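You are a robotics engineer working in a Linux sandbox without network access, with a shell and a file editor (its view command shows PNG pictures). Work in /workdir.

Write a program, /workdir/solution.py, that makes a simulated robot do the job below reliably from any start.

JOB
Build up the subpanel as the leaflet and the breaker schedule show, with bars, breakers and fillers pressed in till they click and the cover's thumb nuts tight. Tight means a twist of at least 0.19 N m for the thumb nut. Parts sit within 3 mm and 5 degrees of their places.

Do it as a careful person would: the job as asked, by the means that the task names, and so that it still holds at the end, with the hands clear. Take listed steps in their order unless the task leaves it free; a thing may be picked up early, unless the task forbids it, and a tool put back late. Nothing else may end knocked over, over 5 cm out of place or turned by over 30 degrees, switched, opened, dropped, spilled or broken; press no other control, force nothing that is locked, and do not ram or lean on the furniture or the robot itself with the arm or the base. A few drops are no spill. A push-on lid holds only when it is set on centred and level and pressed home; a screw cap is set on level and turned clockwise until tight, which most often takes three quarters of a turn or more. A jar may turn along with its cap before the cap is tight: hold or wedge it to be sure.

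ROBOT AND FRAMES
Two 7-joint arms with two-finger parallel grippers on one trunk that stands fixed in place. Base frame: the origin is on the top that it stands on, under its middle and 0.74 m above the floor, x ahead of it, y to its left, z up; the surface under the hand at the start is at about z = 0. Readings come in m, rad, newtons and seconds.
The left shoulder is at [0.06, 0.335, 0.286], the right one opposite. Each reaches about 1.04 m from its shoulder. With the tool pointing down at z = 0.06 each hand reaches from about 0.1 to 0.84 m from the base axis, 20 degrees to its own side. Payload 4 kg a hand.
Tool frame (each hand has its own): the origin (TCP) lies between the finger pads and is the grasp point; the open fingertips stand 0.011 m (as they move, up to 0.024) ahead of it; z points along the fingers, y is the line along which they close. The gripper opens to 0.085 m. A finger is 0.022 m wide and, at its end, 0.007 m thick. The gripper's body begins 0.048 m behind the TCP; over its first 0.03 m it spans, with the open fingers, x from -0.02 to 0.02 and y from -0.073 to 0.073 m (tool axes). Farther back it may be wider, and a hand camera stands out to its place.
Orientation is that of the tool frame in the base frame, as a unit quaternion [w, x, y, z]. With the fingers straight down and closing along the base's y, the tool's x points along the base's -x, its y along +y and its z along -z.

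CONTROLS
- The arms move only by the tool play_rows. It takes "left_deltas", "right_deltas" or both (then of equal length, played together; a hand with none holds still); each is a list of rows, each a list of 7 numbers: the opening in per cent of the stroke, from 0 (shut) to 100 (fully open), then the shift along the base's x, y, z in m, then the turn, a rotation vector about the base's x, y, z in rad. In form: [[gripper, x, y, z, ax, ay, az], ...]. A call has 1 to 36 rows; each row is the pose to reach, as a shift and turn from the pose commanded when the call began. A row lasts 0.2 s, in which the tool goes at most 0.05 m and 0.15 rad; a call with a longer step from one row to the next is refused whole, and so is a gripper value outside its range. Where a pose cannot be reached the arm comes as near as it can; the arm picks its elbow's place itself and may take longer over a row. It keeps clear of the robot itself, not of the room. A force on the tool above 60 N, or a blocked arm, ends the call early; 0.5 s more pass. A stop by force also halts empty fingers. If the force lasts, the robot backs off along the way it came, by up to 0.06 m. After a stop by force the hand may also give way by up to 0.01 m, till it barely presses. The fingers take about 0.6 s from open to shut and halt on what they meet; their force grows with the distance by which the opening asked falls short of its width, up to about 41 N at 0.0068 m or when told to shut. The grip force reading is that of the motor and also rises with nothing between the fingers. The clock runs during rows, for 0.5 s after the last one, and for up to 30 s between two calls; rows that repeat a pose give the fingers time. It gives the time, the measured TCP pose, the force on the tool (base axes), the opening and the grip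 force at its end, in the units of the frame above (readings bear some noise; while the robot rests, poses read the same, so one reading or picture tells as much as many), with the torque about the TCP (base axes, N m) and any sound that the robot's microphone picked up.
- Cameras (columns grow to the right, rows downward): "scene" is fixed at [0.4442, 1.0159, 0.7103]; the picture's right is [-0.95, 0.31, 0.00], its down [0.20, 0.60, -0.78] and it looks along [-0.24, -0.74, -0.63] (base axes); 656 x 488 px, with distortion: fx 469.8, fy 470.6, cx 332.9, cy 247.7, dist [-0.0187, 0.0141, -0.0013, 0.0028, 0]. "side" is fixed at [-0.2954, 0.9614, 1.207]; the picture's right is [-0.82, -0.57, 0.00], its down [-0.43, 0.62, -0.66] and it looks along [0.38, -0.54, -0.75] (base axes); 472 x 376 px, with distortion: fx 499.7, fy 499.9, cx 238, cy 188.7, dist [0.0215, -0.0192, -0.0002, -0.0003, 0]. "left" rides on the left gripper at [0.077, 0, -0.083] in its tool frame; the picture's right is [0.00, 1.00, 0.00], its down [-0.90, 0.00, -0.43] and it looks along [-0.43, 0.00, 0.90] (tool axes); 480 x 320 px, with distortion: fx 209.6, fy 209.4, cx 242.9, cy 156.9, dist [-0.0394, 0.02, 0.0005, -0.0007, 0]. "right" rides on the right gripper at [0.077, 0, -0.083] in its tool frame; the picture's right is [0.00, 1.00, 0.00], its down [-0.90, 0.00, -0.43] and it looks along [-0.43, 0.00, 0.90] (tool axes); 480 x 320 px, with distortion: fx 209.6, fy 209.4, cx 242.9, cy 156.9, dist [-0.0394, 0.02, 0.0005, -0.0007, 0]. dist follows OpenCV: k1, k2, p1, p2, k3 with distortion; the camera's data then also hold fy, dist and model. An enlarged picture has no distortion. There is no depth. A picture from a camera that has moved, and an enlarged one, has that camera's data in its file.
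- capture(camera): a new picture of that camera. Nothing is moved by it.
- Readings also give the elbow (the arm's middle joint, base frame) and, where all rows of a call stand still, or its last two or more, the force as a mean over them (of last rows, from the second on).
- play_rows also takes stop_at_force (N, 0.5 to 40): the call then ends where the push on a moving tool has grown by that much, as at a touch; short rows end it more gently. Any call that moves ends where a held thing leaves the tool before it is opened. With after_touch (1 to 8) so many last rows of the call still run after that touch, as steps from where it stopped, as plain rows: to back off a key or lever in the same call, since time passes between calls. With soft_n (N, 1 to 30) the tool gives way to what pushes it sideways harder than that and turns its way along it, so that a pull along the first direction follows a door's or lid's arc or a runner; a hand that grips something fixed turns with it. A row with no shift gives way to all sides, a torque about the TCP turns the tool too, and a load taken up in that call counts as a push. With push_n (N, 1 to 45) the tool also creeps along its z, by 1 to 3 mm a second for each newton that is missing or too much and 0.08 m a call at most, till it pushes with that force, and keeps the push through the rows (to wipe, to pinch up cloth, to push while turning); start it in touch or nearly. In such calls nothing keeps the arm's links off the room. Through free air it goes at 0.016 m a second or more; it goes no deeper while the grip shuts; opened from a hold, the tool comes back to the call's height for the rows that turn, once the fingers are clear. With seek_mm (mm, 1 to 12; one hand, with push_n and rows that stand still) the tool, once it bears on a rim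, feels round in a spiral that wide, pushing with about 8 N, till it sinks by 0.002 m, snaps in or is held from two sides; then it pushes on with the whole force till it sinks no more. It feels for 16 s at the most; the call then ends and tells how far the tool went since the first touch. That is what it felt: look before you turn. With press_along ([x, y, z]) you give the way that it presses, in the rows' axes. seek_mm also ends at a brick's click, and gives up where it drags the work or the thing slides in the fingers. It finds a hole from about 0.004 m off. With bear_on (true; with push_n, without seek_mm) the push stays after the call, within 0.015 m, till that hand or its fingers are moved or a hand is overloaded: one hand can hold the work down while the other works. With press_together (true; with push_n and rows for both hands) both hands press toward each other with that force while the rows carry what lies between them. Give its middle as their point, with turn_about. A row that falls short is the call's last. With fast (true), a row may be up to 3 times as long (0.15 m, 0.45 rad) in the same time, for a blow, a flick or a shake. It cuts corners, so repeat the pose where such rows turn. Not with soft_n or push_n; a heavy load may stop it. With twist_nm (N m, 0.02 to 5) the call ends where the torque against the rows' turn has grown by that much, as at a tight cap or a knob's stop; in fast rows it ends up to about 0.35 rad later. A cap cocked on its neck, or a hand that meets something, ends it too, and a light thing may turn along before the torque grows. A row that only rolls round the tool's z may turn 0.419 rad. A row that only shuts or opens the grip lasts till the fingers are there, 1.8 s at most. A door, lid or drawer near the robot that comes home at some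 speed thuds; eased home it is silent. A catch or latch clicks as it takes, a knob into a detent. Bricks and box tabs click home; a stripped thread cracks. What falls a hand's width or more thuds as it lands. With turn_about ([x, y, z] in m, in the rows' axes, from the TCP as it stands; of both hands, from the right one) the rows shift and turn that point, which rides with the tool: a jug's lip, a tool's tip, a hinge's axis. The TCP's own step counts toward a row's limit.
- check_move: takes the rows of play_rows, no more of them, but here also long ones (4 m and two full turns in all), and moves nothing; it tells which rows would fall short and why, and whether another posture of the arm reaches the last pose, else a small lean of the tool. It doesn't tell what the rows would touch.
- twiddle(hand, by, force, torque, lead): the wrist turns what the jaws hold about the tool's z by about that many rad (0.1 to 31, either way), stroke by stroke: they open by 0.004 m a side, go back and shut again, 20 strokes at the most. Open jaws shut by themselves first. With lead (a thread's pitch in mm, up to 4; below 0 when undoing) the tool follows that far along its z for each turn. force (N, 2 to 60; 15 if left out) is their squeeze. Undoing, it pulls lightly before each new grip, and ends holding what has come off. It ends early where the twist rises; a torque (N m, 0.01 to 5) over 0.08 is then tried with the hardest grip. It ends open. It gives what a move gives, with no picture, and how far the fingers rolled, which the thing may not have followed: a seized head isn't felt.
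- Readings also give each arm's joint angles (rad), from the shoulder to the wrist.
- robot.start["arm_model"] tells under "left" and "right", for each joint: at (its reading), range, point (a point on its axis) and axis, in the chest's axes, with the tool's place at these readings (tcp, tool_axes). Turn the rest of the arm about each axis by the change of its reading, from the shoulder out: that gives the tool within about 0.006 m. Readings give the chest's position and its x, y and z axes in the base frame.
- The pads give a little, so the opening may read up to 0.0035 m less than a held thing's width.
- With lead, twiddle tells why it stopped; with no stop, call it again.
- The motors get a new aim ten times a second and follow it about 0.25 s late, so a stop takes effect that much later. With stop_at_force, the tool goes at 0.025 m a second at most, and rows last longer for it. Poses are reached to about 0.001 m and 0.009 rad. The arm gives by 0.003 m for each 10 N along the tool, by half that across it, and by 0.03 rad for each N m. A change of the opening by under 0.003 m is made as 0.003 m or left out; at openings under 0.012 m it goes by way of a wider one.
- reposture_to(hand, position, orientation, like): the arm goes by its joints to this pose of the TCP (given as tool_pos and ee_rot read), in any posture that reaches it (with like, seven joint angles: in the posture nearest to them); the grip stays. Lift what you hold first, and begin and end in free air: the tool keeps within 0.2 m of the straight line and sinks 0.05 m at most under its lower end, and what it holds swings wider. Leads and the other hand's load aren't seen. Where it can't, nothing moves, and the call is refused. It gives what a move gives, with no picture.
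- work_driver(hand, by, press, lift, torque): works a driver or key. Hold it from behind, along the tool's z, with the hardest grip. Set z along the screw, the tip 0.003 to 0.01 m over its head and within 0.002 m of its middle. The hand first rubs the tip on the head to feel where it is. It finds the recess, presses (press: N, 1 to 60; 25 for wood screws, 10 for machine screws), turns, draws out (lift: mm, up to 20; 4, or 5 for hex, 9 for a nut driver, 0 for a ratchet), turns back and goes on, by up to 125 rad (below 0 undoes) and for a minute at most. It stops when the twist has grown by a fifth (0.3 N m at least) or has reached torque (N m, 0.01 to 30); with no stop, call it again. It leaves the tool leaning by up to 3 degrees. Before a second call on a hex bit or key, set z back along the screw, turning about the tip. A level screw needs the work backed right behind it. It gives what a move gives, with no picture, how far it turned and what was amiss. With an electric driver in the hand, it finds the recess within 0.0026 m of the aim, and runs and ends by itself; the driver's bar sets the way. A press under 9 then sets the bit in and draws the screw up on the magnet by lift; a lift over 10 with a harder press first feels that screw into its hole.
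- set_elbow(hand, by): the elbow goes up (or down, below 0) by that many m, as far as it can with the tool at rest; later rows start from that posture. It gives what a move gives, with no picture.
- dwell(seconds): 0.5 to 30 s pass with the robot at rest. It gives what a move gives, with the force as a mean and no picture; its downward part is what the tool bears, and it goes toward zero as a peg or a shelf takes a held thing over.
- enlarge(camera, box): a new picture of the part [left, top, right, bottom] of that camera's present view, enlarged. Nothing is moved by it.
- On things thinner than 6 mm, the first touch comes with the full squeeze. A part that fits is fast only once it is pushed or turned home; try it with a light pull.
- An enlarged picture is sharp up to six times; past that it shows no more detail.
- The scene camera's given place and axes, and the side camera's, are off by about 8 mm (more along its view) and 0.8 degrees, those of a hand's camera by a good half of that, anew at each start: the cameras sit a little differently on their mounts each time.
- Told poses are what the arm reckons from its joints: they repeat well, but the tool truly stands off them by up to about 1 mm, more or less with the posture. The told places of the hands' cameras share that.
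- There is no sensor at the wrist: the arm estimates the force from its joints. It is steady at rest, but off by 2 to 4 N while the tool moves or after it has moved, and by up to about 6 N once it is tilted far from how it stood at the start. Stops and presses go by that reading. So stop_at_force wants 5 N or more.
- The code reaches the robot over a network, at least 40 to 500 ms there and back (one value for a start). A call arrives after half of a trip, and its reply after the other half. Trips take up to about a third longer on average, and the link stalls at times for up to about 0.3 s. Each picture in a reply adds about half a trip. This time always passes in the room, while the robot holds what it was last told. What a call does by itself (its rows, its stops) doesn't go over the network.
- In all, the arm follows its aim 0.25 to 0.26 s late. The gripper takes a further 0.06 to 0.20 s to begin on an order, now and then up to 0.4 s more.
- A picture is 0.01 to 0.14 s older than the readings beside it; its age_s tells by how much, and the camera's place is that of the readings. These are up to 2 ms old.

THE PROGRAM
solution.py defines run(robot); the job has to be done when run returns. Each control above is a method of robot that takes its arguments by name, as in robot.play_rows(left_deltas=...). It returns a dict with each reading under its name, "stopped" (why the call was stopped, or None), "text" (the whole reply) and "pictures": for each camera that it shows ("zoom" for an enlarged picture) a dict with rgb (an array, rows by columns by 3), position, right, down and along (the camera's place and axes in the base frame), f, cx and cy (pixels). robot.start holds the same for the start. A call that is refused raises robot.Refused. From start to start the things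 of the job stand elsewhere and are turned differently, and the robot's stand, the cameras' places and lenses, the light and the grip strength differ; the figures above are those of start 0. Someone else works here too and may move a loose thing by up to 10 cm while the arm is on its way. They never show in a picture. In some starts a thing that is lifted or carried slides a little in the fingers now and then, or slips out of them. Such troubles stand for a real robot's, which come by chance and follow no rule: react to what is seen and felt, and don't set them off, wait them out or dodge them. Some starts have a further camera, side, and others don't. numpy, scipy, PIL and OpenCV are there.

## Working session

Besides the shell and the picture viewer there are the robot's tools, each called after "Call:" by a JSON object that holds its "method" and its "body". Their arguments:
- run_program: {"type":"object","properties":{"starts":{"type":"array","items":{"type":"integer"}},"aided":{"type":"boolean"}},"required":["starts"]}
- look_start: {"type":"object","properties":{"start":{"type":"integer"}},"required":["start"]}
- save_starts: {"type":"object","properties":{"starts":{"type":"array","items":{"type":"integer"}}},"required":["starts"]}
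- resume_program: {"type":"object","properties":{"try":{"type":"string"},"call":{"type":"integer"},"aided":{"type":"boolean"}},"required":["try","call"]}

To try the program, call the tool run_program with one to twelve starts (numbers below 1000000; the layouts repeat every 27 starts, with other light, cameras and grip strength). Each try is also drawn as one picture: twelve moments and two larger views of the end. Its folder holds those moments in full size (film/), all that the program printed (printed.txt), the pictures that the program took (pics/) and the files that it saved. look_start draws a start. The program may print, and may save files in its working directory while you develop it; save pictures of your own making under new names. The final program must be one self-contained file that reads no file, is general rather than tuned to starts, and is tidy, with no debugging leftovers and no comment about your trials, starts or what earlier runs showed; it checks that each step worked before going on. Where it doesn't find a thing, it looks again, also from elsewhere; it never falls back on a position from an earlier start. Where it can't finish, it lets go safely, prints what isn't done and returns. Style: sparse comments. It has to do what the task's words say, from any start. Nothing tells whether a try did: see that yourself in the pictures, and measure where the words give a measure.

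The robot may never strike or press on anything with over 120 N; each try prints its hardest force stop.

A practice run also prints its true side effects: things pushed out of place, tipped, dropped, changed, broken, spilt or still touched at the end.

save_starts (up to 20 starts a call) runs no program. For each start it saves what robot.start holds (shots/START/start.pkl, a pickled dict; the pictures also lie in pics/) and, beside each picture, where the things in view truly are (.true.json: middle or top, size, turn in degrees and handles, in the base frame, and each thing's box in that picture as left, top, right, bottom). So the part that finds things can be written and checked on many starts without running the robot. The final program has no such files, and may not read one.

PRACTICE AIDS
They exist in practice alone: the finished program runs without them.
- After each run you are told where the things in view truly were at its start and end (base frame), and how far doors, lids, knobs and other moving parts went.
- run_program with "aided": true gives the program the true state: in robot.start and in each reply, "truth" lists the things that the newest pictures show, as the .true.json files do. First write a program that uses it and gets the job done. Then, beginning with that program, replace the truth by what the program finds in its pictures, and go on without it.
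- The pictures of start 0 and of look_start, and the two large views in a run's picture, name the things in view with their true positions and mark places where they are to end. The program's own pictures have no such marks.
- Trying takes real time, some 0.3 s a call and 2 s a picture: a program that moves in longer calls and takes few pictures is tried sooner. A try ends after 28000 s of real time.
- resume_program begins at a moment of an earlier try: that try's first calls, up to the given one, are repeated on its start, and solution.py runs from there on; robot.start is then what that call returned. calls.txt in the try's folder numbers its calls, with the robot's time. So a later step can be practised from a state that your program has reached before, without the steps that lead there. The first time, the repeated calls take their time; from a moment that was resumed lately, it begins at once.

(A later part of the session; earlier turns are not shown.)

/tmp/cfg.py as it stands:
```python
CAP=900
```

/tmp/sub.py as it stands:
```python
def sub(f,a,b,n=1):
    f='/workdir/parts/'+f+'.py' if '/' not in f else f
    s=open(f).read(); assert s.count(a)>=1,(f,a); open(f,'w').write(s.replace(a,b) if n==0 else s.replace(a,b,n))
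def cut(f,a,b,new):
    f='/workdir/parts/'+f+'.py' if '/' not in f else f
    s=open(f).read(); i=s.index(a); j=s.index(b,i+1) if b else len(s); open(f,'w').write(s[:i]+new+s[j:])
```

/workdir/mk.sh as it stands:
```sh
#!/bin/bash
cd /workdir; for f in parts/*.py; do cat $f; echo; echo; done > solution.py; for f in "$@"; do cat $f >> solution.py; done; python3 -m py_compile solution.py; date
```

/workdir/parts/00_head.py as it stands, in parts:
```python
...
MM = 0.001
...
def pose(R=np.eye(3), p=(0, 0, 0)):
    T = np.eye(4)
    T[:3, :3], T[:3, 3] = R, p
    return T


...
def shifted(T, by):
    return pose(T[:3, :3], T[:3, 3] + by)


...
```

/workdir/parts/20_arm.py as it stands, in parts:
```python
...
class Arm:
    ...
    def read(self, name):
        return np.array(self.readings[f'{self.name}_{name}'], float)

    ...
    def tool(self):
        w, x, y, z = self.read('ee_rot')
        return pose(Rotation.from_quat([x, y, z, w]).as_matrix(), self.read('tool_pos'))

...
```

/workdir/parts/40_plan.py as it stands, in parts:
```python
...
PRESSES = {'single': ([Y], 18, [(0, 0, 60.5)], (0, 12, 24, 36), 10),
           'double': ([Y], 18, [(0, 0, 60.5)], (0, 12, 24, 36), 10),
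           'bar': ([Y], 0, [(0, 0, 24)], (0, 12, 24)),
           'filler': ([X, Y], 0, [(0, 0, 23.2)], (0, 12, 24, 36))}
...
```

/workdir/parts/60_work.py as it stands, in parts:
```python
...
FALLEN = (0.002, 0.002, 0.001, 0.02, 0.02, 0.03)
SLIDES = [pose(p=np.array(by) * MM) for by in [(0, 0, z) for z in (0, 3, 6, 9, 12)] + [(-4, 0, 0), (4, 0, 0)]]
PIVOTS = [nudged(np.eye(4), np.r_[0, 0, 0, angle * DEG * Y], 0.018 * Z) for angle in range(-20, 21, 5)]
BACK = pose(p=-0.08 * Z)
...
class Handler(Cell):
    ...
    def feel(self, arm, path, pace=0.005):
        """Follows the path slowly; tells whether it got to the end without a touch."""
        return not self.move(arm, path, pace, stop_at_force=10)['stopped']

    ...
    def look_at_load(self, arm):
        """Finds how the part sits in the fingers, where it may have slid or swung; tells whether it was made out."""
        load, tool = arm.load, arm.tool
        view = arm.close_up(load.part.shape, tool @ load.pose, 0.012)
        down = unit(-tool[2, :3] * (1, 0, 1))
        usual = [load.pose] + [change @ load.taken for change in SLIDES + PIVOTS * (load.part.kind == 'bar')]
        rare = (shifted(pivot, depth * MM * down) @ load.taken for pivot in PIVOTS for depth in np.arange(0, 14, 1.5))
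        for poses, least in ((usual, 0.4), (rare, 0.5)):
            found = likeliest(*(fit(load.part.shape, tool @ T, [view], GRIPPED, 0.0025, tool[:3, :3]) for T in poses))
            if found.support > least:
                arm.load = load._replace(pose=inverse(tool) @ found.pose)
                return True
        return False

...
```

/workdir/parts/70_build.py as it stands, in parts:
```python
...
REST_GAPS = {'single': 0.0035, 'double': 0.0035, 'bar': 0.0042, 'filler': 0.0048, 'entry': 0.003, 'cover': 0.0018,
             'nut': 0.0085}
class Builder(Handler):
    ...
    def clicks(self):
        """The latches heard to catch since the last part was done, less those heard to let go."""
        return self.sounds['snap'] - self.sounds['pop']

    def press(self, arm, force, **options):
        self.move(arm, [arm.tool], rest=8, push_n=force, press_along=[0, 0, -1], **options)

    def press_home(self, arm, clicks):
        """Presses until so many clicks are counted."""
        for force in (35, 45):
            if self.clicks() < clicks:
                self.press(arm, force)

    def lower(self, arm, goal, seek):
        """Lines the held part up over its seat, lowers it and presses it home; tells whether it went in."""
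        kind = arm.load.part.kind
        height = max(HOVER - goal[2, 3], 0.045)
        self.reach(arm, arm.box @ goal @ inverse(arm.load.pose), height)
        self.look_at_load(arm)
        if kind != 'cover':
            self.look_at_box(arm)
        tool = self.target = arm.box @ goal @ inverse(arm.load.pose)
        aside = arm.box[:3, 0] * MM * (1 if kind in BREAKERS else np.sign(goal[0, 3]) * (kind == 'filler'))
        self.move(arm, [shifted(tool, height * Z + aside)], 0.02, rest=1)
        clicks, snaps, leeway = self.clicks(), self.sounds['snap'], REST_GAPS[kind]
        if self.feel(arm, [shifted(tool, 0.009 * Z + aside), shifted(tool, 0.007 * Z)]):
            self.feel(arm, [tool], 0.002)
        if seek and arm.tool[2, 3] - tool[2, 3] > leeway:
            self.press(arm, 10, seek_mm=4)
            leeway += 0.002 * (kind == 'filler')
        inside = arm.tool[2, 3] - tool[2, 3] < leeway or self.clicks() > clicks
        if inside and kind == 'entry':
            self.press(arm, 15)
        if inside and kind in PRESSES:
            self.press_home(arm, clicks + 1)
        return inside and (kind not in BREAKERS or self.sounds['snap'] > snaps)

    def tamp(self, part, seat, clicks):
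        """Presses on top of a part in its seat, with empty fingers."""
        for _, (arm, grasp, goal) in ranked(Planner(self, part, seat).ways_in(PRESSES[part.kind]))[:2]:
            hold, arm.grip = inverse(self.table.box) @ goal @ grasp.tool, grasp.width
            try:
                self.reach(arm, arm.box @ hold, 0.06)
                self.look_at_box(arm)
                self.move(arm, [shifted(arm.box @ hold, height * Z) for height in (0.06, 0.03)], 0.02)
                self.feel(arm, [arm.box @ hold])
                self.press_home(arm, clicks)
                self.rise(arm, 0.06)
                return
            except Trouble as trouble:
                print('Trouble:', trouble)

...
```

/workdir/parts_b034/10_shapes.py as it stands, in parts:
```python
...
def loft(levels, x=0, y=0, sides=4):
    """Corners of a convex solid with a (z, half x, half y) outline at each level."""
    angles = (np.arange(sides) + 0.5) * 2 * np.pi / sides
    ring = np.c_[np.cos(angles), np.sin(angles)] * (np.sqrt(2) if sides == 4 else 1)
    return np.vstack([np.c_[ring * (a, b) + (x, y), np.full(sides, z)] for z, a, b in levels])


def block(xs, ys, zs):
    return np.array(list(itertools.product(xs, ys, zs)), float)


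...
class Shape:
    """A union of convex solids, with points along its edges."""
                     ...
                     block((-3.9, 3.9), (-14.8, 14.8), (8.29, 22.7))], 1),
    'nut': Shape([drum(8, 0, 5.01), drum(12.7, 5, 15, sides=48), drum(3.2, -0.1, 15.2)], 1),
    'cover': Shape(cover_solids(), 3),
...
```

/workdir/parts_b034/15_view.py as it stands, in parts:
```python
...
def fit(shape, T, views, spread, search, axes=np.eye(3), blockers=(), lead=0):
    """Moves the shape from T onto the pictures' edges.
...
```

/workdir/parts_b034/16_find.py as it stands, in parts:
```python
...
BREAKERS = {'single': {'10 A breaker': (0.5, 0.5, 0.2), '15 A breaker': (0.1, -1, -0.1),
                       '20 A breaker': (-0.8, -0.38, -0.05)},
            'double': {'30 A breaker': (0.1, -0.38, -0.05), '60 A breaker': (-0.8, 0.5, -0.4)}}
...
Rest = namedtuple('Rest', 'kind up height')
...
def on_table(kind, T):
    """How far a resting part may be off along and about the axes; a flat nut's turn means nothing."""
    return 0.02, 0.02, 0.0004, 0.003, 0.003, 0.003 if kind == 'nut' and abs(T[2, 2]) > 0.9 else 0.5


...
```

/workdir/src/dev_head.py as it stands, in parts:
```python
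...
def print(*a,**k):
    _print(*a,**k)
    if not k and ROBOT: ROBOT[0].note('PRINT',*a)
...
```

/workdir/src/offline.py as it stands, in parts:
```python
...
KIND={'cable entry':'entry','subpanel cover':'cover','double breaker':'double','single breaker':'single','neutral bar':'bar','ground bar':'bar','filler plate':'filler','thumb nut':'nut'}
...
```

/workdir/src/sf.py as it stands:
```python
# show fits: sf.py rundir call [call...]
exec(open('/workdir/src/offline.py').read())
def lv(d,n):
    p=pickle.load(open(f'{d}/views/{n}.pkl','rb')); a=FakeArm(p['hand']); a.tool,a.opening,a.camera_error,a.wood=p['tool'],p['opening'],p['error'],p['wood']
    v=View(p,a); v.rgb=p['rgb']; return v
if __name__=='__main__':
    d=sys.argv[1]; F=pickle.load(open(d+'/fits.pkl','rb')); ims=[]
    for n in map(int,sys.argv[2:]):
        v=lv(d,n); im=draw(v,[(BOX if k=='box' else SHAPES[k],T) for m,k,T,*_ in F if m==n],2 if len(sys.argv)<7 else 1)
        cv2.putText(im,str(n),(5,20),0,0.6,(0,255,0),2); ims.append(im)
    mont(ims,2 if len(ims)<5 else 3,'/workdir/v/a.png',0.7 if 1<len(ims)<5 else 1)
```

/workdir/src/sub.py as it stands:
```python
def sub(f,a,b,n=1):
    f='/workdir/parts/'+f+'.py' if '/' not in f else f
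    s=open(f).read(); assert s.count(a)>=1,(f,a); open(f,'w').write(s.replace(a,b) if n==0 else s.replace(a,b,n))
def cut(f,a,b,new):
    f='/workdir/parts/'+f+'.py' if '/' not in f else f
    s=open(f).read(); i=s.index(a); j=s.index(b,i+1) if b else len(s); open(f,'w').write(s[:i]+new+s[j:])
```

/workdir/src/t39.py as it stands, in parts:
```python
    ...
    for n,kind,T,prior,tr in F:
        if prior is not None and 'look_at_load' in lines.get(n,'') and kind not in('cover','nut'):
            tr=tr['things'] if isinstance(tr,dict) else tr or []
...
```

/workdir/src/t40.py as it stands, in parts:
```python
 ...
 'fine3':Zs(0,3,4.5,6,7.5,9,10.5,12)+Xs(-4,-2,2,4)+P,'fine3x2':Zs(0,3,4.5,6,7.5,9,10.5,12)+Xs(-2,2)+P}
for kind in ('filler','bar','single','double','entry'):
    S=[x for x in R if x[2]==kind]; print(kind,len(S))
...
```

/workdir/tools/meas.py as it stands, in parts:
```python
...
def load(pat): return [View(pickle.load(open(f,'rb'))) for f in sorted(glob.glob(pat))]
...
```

```bash
cd /workdir && cat > src/t42.py <<'E'
import sys; sys.argv=sys.argv[:1]
exec(open('/workdir/src/sf.py').read().split("if __name__")[0])
import glob,os
def make(p): return Shape([loft([(0,p['bx']-p['ch'],p['by']-p['ch']),(p['ch'],p['bx'],p['by']),(p['z0']+.01,p['bx'],p['by'])]),block((-p['fx'],p['fx']),(-p['fy'],p['fy']),(p['z0'],p['z1'])),block((-p['hx'],p['hx']),(-p['hy'],p['hy']),(p['z1']-.01,p['ht']))],1)
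old=dict(bx=12,by=20.3,ch=2,z0=6.5,z1=8.3,fx=12.3,fy=23.8,hx=3.9,hy=14.8,ht=22.7); new={'bx': 12.4, 'by': 20.3, 'ch': 2.4, 'z0': 5.7, 'z1': 8.7, 'fx': 12.3, 'fy': 23.6, 'hx': 3.9, 'hy': 14.4, 'ht': 21.9}
mid=dict(new,bx=12.3,ch=2.3,z0=5.8,z1=8.7,ht=22.2,hy=14.6)
S=[make(p) for p in (old,new,mid)]; out=[]; shown=0
for d in sorted(glob.glob('runs/03[24]_*')):
    if not os.path.exists(d+'/fits.pkl'): continue
    F=pickle.load(open(d+'/fits.pkl','rb')); lines={int(l.split()[0]):l for l in open(d+'/trace.txt') if l[0].isdigit()}
    for n,kind,T,prior,tr in F:
        if kind=='filler' and 'sight' in lines.get(n,'') and T[2,2]>0.99 and T[2,3]<0.003:
            v=lv(d,n); tr=tr['things'] if isinstance(tr,dict) else tr or []
            t=min((t for t in tr if KIND.get(t['name'])==kind),key=lambda t:np.linalg.norm(T[:3,3]-t['centre']),default=None)
            if not t or np.linalg.norm(T[:2,3]-t['centre'][:2])>0.005: continue
            if not shown: print(t); shown=1
            fs=[fit(sh,T,[v],on_table('filler',T),0.002) for sh in S]
            out.append([[f.support,((t['centre']-f.pose[:3,3])*(1,1,0))@v.tool[:3,0]*1000,((t['centre']-f.pose[:3,3])*(1,1,0))@v.tool[:3,1]*1000] for f in fs])
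out=np.array(out); print(len(out)); print(out.mean(0).round(2)); print(out.std(0).round(2))
E
OMP_NUM_THREADS=1 timeout 570 python3 src/t42.py; grep -n "filler" parts/*.py | cut -c1-200; grep -h -A3 "STEP 1[34]" /dev/null; for r in runs/034_*; do awk '/STEP 13/{f=1} /STEP 15/{f=0} f' $r/trace.txt | grep "lower [TF]" | tr -d '\n'; echo; done
```

```text
{'name': 'filler plate', 'centre': [0.272, -0.867, 0.012], 'size': [0.025, 0.048, 0.023], 'yaw': -118.0, 'tilt': 0, 'foot_top_z': [0.0, 0.023]}
46
[[ 0.66 -0.04 -0.38]
 [ 0.65  0.1  -0.36]
 [ 0.67  0.06 -0.36]]
[[0.1  0.79 0.92]
 [0.06 0.81 0.9 ]
 [0.06 0.81 0.91]]
parts/00_head.py:1:"""Builds up the subpanel: entries and bars, both breaker rows, cover, fillers and thumb nuts.
parts/10_shapes.py:154:    'filler': Shape([loft([(0, 10, 18.3), (2, 12, 20.3), (6.51, 12, 20.3)]),
parts/16_find.py:9:KINDS = {'cable entry': 'entry', 'neutral bar': 'bar', 'ground bar': 'bar', 'cover': 'cover', 'filler': 'filler',
parts/16_find.py:39:               Rest('entry', Z, 0.0337), Rest('filler', Z, 0.0083), Rest('nut', Z, 0.015)]
parts/16_find.py:41:             Rest('nut', X, 0.02), Rest('filler', unit(X - 0.583 * Z), 0.015), Rest('filler', unit(Y - 0.625 * Z), 0.03)]
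parts/16_find.py:166:    return {'entry': 'cable entry', 'filler': 'filler', 'cover': 'cover'}[kind]
parts/40_plan.py:10:LEAN, TIPPING = 57 * DEG, {'filler': 35 * DEG, 'nut': 25 * DEG}
parts/40_plan.py:21:           'filler': [(Y, 30, (0, 0, 19)), (X, 8, (0, 0, 19)), (Y, 47.6, (0, 0, 7)), (X, 24.6, (0, 0, 7))],
parts/40_plan.py:30:              'filler': ([Y], 30, [(0, 0, 8.8)], (0, 12, 24, 36)),
parts/40_plan.py:37:           'filler': ([X, Y], 0, [(0, 0, 23.2)], (0, 12, 24, 36))}
parts/45_steps.py:14:         ('filler', (slot(5), ROW, 57.5)), ('filler', (slot(0), -ROW, 57.5)),
parts/70_build.py:5:REST_GAPS = {'single': 0.0035, 'double': 0.0035, 'bar': 0.0042, 'filler': 0.0048, 'entry': 0.003, 'cover': 0.0018,
parts/70_build.py:41:        aside = arm.box[:3, 0] * MM * (1 if kind in BREAKERS else np.sign(goal[0, 3]) * (kind == 'filler'))
parts/70_build.py:48:            leeway += 0.002 * (kind == 'filler')
    lower True gap 1.5    lower True gap 4.4
    lower False gap 5.8    lower False gap 5.1    lower False gap 5.3    lower True gap 4.0    lower True gap 4.4
    lower True gap 1.3    lower True gap 0.9
    lower True gap 1.4    lower False gap 4.9    lower True gap 2.1
    lower True gap 3.0    lower True gap 2.1
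    lower True gap 1.3    lower True gap 3.1
    lower True gap 2.8    lower True gap 2.3
    lower False gap 9.7    lower False gap 5.9    lower False gap 5.8    lower False gap 5.9    lower False gap 6.1    lower False gap 5.8    lower False gap 24.3    lower False gap 23.6    lower False gap 23.1    lower False gap 22.6    lower False gap 19.2    lower False gap 19.0    lower False gap 21.7    lower False gap 21.7    lower False gap 22.5

    lower True gap 2.9    lower False gap 7.4    lower True gap 1.7
    lower True gap 1.8    lower True gap 3.5
    lower True gap 2.0    lower True gap 2.4
```

```bash
cd /workdir && python3 - <<'E'
exec(open('/workdir/src/sub.py').read())
cut('10_shapes',"    'filler': Shape(","    'nut': Shape(","""    'filler': Shape([loft([(0, 10, 18), (2.3, 12.3, 20.3), (5.81, 12.3, 20.3)]),
                     block((-12.3, 12.3), (-23.6, 23.6), (5.8, 8.7)),
                     block((-3.9, 3.9), (-14.5, 14.5), (8.69, 22.1))], 1),
""")
sub('16_find',"Rest('filler', Z, 0.0083)","Rest('filler', Z, 0.0087)")
sub('40_plan',"[(0, 0, 8.8)]","[(0, 0, 9.2)]")
sub('40_plan',"[(0, 0, 23.2)]","[(0, 0, 23.5)]")
sub('45_steps',"57.5","58.2",0)
sub('70_build',"'filler': 0.0048","'filler': 0.0043")
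cut('70_build',"        clicks, snaps, leeway =","    def tamp(self","""        clicks, snaps, level = self.clicks(), self.sounds['snap'], tool[2, 3] + REST_GAPS[kind]
        if self.feel(arm, [shifted(tool, 0.009 * Z + aside), shifted(tool, 0.007 * Z)]):
            self.feel(arm, [tool], 0.002)
        if seek and arm.tool[2, 3] > level and self.clicks() <= clicks:
            self.press(arm, 10, seek_mm=4)
        inside = arm.tool[2, 3] < level
        if kind in PRESSES and arm.tool[2, 3] < level + 0.002 * seek:
            self.press_home(arm, clicks + 1)
        elif kind == 'entry' and inside:
            self.press(arm, 15)
        return self.clicks() > clicks or inside and (kind not in BREAKERS or self.sounds['snap'] > snaps)

""")
cut('60_work',"SLIDES = ","PIVOTS = ","""SLIDES = [pose(p=by * MM) for by in (*np.outer((0, 3, 4.5, 6, 7.5, 9, 10.5, 12), Z), *np.outer((-4, -2, 2, 4), X))]
""")
sub('60_work',"for angle in range(-20, 21, 5)]","for angle in range(-15, 16, 5)]")
sub('60_work',"((usual, 0.4), (rare, 0.5))","((usual, 0.4), (rare, 0.55))")
E
./mk.sh; sed -i "s/kind not in('cover','nut')/kind=='filler'/" src/t39.py; (OMP_NUM_THREADS=1 timeout 560 python3 src/t39.py /tmp/h1.pkl runs/032_* & OMP_NUM_THREADS=1 timeout 560 python3 src/t39.py /tmp/h2.pkl runs/034_*; wait); sed -i "s/for kind in ('filler','bar','single','double','entry')/for kind in ('filler',)/" src/t40.py; python3 src/t40.py | awk 'NR<9 || !/\(0, 0, 0\)/'
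```

```text
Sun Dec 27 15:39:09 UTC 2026
filler 65
  none      mean [ 0.3 -0.3 -0.3] sd [1.2 0.9 1.4] n|x|>2: 2 n|z|>2: 9 max [6.8 2.2 6.6] sup<.4: 2 0.75
  old       mean [ 0.5 -0.3 -0.7] sd [1.1 0.8 1.3] n|x|>2: 2 n|z|>2: 6 max [6.8 2.2 6.6] sup<.4: 1 0.80
  no-3      mean [ 0.5 -0.3 -0.7] sd [1.1 0.8 1.3] n|x|>2: 2 n|z|>2: 6 max [6.8 2.2 6.6] sup<.4: 1 0.80
  fine      mean [ 0.5 -0.3 -0.7] sd [1.1 0.8 1.3] n|x|>2: 2 n|z|>2: 6 max [6.8 2.2 6.6] sup<.4: 1 0.80
  fine-1.5  mean [ 0.5 -0.3 -0.7] sd [1.1 0.8 1.3] n|x|>2: 2 n|z|>2: 6 max [6.8 2.2 6.6] sup<.4: 1 0.80
  fine3     mean [ 0.5 -0.3 -0.7] sd [1.1 0.8 1.3] n|x|>2: 2 n|z|>2: 6 max [6.8 2.2 6.6] sup<.4: 1 0.80
  fine3x2   mean [ 0.5 -0.3 -0.7] sd [1.1 0.8 1.3] n|x|>2: 2 n|z|>2: 6 max [6.8 2.2 6.6] sup<.4: 1 0.80
start137 710 L prior [-0.5 -0.3  2.5] nominal 0.54 47 [-0.4 -0.   1.1] (0, 3, 0) 0.83 95 [ 0.8 -0.4 -0.6]
start137 719 L prior [-0.4 -0.5  0.4] nominal 0.70 72 [ 0.7 -0.3 -0.7] (0, 3, 0) 0.82 91 [ 1.5 -0.4 -1.8]
start140 912 L prior [ 1.6 -0.3  2.7] nominal 0.32 4 [ 1.4 -0.   2.5] (2, 0, 0) 0.83 118 [-0.6  0.1  0.7]
start140 935 L prior [-1.3  0.3  2.7] nominal 0.66 78 [-1.4  1.4  2.1] (0, 3, 0) 0.76 98 [-0.4  1.2  0.4]
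start147 758   prior [1.8 0.2 1.5] nominal 0.46 27 [ 0.7 -0.1  0.4] (0, 3, 0) 0.95 112 [ 0.3 -0.2 -2.5]
start150 657 L prior [-0.6 -0.5  1.8] nominal 0.64 64 [ 0.2 -1.4  1.4] (0, 3, 0) 0.84 101 [ 1.9 -1.  -1.2]
start150 666 L prior [-0.9  0.6  2.4] nominal 0.55 46 [-0.6  0.3  2.5] (0, 3, 0) 0.85 101 [ 1.6 -0.8 -0.7]
start150 675   prior [-0.8 -0.9  1.9] nominal 0.70 85 [-1.8 -1.5  0.1] (0, 3, 0) 0.84 107 [-0.5 -1.2 -1.8]
start150 698 L prior [-0.8 -0.3  2. ] nominal 0.56 51 [-0.7 -1.1  1.8] (0, 3, 0) 0.81 98 [ 0.9 -0.7 -0.5]
start150 736 L prior [-0.9  0.3  1.9] nominal 0.54 46 [-0.2 -0.7  0.8] (0, 3, 0) 0.84 103 [ 1.  -0.4 -0.8]
start150 744 L prior [-0.2  0.1  1.3] nominal 0.63 63 [ 0.1 -0.7 -0. ] (-2, 0, 0) 0.85 106 [ 0.9 -0.5 -1.2]
start155 675 L prior [-0.1 -0.7  3.1] nominal 0.66 76 [-1.1 -1.4  2.1] (0, 6, 0) 0.82 111 [ 1.3 -0.9 -1.7]
```

```bash
cd /workdir && cat src/t29.py | cut -c1-260; sed -n 40,223p parts/16_find.py
```

```text
# replay get_bearings on recorded views; memory and results
import sys,resource; args=sys.argv[1:]; sys.argv=sys.argv[:1]
exec(open('/workdir/src/offline.py').read()); cv2.setNumThreads(1)
def rss():
if len(args)==1: print('base',rss())
for d in args:
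    st=pickle.load(open(d+'/start.pkl','rb')); c=Builder(Fake(st)); tr=st['truth']; tr=tr['things'] if isinstance(tr,dict) else tr
    L=[l for l in open(d+'/trace.txt') if ' enla ' in l or 'STATE' in l]; L=L[:next((i for i,l in enumerate(L) if 'STATE' in l or 'remember' in l),len(L))]
    def view(n):
        p=pickle.load(open(f'{d}/views/{n}.pkl','rb')); f=FakeArm(p['hand']); f.tool,f.opening=p['tool'],p['opening']; v=View(p,f); v.arm=c.arms[p['hand']=='right']; return v
    S=[int(l.split()[0]) for l in L if 'look' in l]; O=[int(l.split()[0]) for l in L if 'look' not in l]
    def survey(k):
        V=[view(n) for n in S] if k==0 else []
        for a in c.arms if V else []: a.wood=wood_tone([v for v in V if v.arm is a][-10:])
        return V
    c.survey=survey; c.view_from=lambda a,T: view(O.pop(0)) if O else None; c.remember=lambda *a:None
    for a in c.arms: a.follow=lambda *a:None
    t0=time.time(); c.get_bearings()
    def err(p): return min([np.linalg.norm(p.centre-t['centre']) for t in tr if KIND.get(t['name'])==p.kind],default=0)
    P=c.table.parts
    print(d[5:],len(S),'%.0fs'%(time.time()-t0),rss(),(c.table.box[:3,3]*1000).round(1),'miss',dict(c.missing()),'mean %.3f'%np.mean([p.score for p in P]),[(p.name,round(float(p.score),2),'ok' if err(p)<0.008 else 'BAD') for p in P if p.score<SURE or (err(p)>0
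ODD_RESTS = [Rest('entry', Y, 0.0132), Rest('entry', X, 0.038), Rest('double', Y, 0.076), Rest('single', Y, 0.076),
             Rest('nut', X, 0.02), Rest('filler', unit(X - 0.583 * Z), 0.015), Rest('filler', unit(Y - 0.625 * Z), 0.03)]


def resting(kind, up, place=(0, 0), yaw=0.0):
    """The pose of a part on the table with its own direction up pointing upward and its middle over place."""
    R = turn(yaw * Z) @ frame(unit(Y - up * up[1]) if abs(up[1]) < 0.9 else Z, up).T
    shape = SHAPES[kind]
    return pose(R, np.r_[np.asarray(place)[:2] - (R @ shape.centre)[:2], -(shape.corners @ R[2]).min()])


def stencil(solids, height, rim):
    """Offsets in cells of points on the solids that reach height, and of points in a rim around them all."""
    half = int(np.abs(np.vstack(solids)[:, :2]).max() / CELL) + rim + 2
    grid = Grid((-half * CELL,) * 2, (half * CELL,) * 2)
    whole, top = (grid.paint(s for s in solids if s[:, 2].max() > level) for level in (-1, height - 2 * MM))
    zones = cv2.erode(top, disc(1)), cv2.dilate(whole, disc(rim)) - whole
    return [np.random.default_rng(0).permutation(np.argwhere(zone))[:200] - half for zone in zones]


def best_matches(inside, outside, stencils, where, least):
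    """(score, row, column, stencil number) wherever a stencil covers inside well with its rim off outside."""
    everywhere, width = np.flatnonzero(where & (np.indices(where.shape).sum(0) % 2 == 0)), where.shape[1]
    hits = []
    for k, zones in enumerate(stencils):
        cells, (inner, rim) = everywhere, (zone @ (width, 1) for zone in zones)
        for count, doubt in ((8, 0.25), (32, 0.12), (200, 0)):
            scores = (inside.take(inner[:count, None] + cells, mode='clip').mean(0)
                      - outside.take(rim[:count, None] + cells, mode='clip').mean(0))
            cells, scores = cells[scores > least - doubt], scores[scores > least - doubt]
        hits.append(np.c_[scores, cells // width, cells % width, np.full(len(cells), k)])
    hits = np.vstack(hits)
    matches = []
    while len(hits) and len(matches) < 200:
        best = hits[hits[:, 0].argmax()]
        matches.append((best[0], *best[1:].astype(int)))
        apart = np.abs(hits - best)
        hits = hits[(apart[:, 1:3].max(1) > 7) | (np.minimum(apart[:, 3], len(stencils) - apart[:, 3]) > 3)]
    return matches


def box_in(view, T, spread, reach):
    """The box as fitted in a view whose camera may also be off along its line of sight."""
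    found = search_fit(BOX, T, view, spread, reach)
    for depth in (-0.012, 0.012) * (found.support < 0.7):
        found = likeliest(found, search_fit(BOX, shifted(T, depth * view.camera[:3, 2]), view, spread, reach))
    return found


def find_box(views):
    """The pose of the box but for a half turn, or None. It is known by its twelve copper strips."""
    copper = reduce(np.maximum, (view.on_plane(ramp(view.tones()[..., 1] - view.arm.wood[1], 0.1, 0.3), 0.015, 0)
                                 for view in views))
    strips = [block((x - 5, x + 5), (y - 16, y + 16), [0]) * MM for x, y in STRIPS]
    yaws = np.arange(-180, 0, 5) * DEG
    stencils = [stencil([strip @ turn(yaw * Z).T for strip in strips], 0, 14) for yaw in yaws]
    for _, row, column, k in best_matches(copper, copper, stencils, cv2.blur(copper, (70, 70)) > 0.08, 0.25)[:4]:
        place = TABLE.point(row, column)
        nearest = sorted(views, key=lambda view: np.linalg.norm(view.project(place) - view.size / 2))[:3]
        for off, view in itertools.product(np.array([0, 3, -3, 6, -6, 9, -9]) * DEG, nearest):
            found = box_in(view, pose(turn((yaws[k] + off) * Z), place), (0.02, 0.02, 0.01, 0.02, 0.02, 0.1), 0.02)
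            if found.support > 0.6:
                return pose(turn(turn_of(found.pose[:3, :3]) * Z), found.pose[:3, 3] * (1, 1, 0))


def footprints(things):
    return TABLE.paint(apply(T, shape.corners) for shape, T in things)


def candidates(views, rest, area, known):
    """(score, kind, pose) wherever the outline of a part in this rest matches the foreground."""
    kind, up, height = rest
    shape = SHAPES[kind]
    full = 360 if up[2] < 1 else 1 if kind == 'nut' else 180
    yaws = np.arange(0, full, 4 if kind == 'cover' else 10) * DEG
    stencils = [stencil([apply(resting(kind, up, yaw=yaw), solid) for solid in shape.solids], height, 4)
                for yaw in yaws]
    top = np.nan_to_num(reduce(np.fmin, (view.on_plane(view.foreground, height, np.nan) for view in views)))
    top = ramp(top, 0.1, 0.6)
    solid = unknown = 1 - cv2.dilate(known, disc(3)).astype(np.float32)
    for view, z in itertools.product(views, np.linspace(0, height, int(height / 0.012) + 2)):
        solid = np.minimum(solid, view.on_plane(view.foreground, z, 1))
    around = cv2.blur(solid, (2 * int(1.3 * shape.radius / CELL) + 5,) * 2)
    where = (cv2.dilate(top, disc(1)) > 0.7) & (around < 0.75) & area & (known == 0)
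    return [(score, kind, resting(kind, up, TABLE.point(row, column), yaws[k] + flip))
            for score, row, column, k in best_matches(top, 0.7 * solid + 0.3 * top * unknown, stencils, where, 0.5)
            for flip in (0, np.pi)[:1 + (kind == 'cover')]]


def neighbours(shape, T, things):
    return [(other, place) for other, place in things
            if np.linalg.norm(place[:3, 3] - T[:3, 3]) < other.radius + shape.radius + 0.03]


def on_table(kind, T):
    """How far a resting part may be off along and about the axes; a flat nut's turn means nothing."""
    return 0.02, 0.02, 0.0004, 0.003, 0.003, 0.003 if kind == 'nut' and abs(T[2, 2]) > 0.9 else 0.5


def confirm(kind, T, views, others, name=None):
    """The part as fitted from T; a real one in plain sight scores over SURE."""
    shape = SHAPES[kind]
    near = [view for view in views if view.shows(apply(T, shape.corners)).mean() > 0.5]
    blockers = neighbours(shape, T, others)
    T, support, *_ = fit(shape, T, near, on_table(kind, T), 0.005, blockers=blockers)
    score = outline_match(shape, T, near, blockers) + support
    if name is None and score > LIKELY:
        name = name_of(kind, T, near, blockers)
    return Part(kind, name, T, score if name else 0)


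def name_of(kind, T, views, blockers):
    """What the part is by its colours, or None where they rule it out."""
    shape = SHAPES[kind]
    if kind in BREAKERS:
        wide = PITCH / 2 * (kind == 'double')
        body = tone(views, shape, T, ((-12.4 - wide, 12.4 + wide), (-38, 38), (6, 45)), blockers)
        toggle = tone(views, shape, T, ((-4.5 - wide, 4.5 + wide), (-3.9, 3.9), (60, 70.7)), blockers)
        colours = np.r_[body[0], toggle[1:]]
        return min(BREAKERS[kind], key=lambda name: np.nansum(((colours - BREAKERS[kind][name]) * (0.6, 1, 2)) ** 2))
    if kind == 'bar':
        brightness, _, greenness = tone(views, shape, T, ((-7, 7), (-50, 50), (1.5, 16)), blockers)
        return 'ground bar' if greenness > 0.12 else 'neutral bar' if brightness > -0.5 else None
    if kind == 'nut':
        _, warmth, greenness = tone(views, shape, T, ((-12, 12), (-12, 12), (5, 15)), blockers)
        return 'thumb nut' if warmth > 0.15 and greenness > 0.07 else None
    return {'entry': 'cable entry', 'filler': 'filler', 'cover': 'cover'}[kind]


class Part:
    def __init__(self, kind, name, T, score, fallen=False):
        self.kind, self.name, self.pose, self.score, self.shape = kind, name, T, score, SHAPES[kind]
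        self.fallen = fallen

    @property
    def centre(self):
        return apply(self.pose, self.shape.centre)


def find_parts(views, rests, area, taken, wanted, credible, rounds=10):
    """The parts that the views show in the area, clear of the taken (shape, pose) pairs.

    wanted counts them by name; credible tells whether to believe in one that is not sure.
    """
    wanted, taken, known, found, doubtful = Counter(wanted), list(taken), footprints(taken), [], []

    def is_open(kind, T):
        return (any(count > 0 and KINDS[name] == kind for name, count in wanted.items())
                and known[TABLE.cells(apply(T, SHAPES[kind].corners))].mean() < 0.2
                and not known[TABLE.cells(apply(T, SHAPES[kind].centre))])

    def fitted(place=(0, 0), within=np.inf):
        for k in np.flatnonzero(np.linalg.norm(places - place[:2], axis=1) < within):
            if untried[k] and is_open(*options[k][1:]):
                untried[k] = False
                yield confirm(*options[k][1:], views, taken)

    def is_wanted(part):
        return wanted[part.name] > 0 and is_open(part.kind, part.pose)

    def accept(part):
        if part.score < CERTAIN:
            rivals = filter(is_wanted, itertools.islice(fitted(part.centre, 0.03), 8))
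            part = max([part, *rivals], key=lambda rival: rival.score)
        wanted[part.name] -= 1
        found.append(part)
        taken.append((part.shape, part.pose))
        TABLE.paint([apply(part.pose, part.shape.corners)], 1, known)

    kinds = {KINDS[name] for name in +wanted}
    options = sorted((entry for rest in rests if rest.kind in kinds for entry in candidates(views, rest, area, known)),
                     key=lambda entry: -entry[0])
    places = np.reshape([apply(T, SHAPES[kind].centre)[:2] for _, kind, T in options], (-1, 2))
    untried, queue = np.ones(len(options), bool), fitted()
    for least in [FAIR] * (rounds - 1) + [LIKELY]:
        for part in filter(is_wanted, itertools.islice(queue, 40)):
            if part.score > CERTAIN:
                accept(part)
            elif part.score > SURE or credible(part):
                doubtful.append(part)
        for part in filter(is_wanted, sorted(doubtful, key=lambda part: -part.score)):
            if part.score > least:
                accept(part)
    return found
```

```bash
cd /workdir; ls; wc -l parts/*; cat mk.sh dev.sh; ls runs | tail -30
```

```text
__pycache__
dev.sh
g.sh
layouts.txt
mk.sh
parts
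parts_b034
pics
runs
shots
solution.py
src
start0
tools
tr.sh
v
   100 parts/00_head.py
   193 parts/10_shapes.py
   229 parts/15_view.py
   223 parts/16_find.py
   188 parts/20_arm.py
    44 parts/25_calib.py
   103 parts/30_table.py
   104 parts/35_strays.py
   314 parts/40_plan.py
    15 parts/45_steps.py
   220 parts/50_hands.py
   163 parts/60_work.py
   239 parts/70_build.py
  2135 total
#!/bin/bash
cd /workdir; for f in parts/*.py; do cat $f; echo; echo; done > solution.py; for f in "$@"; do cat $f >> solution.py; done; python3 -m py_compile solution.py; date
#!/bin/bash
echo "RESUME=${1:-None}; LAST=${2:-17}; DROPS=${3:-None}; PROFILE=${4:-0}; SEED=${5:-0}; CAP=${6:-2400}; UNDO=${7:-0}; FIRST=${8:-0}" > /tmp/cfg.py; /workdir/mk.sh src/dev_head.py /tmp/cfg.py src/full.py
032_start121
032_start122
032_start126
032_start129
032_start132
032_start133
033_start109
033_start110
033_start112
033_start113
033_start116
033_start117
033_start120
033_start123
033_start125
033_start128
034_start136
034_start137
034_start139
034_start140
034_start143
034_start144
034_start147
034_start150
034_start152
034_start155
034_start158
034_start161
035_start143
036_start143
```

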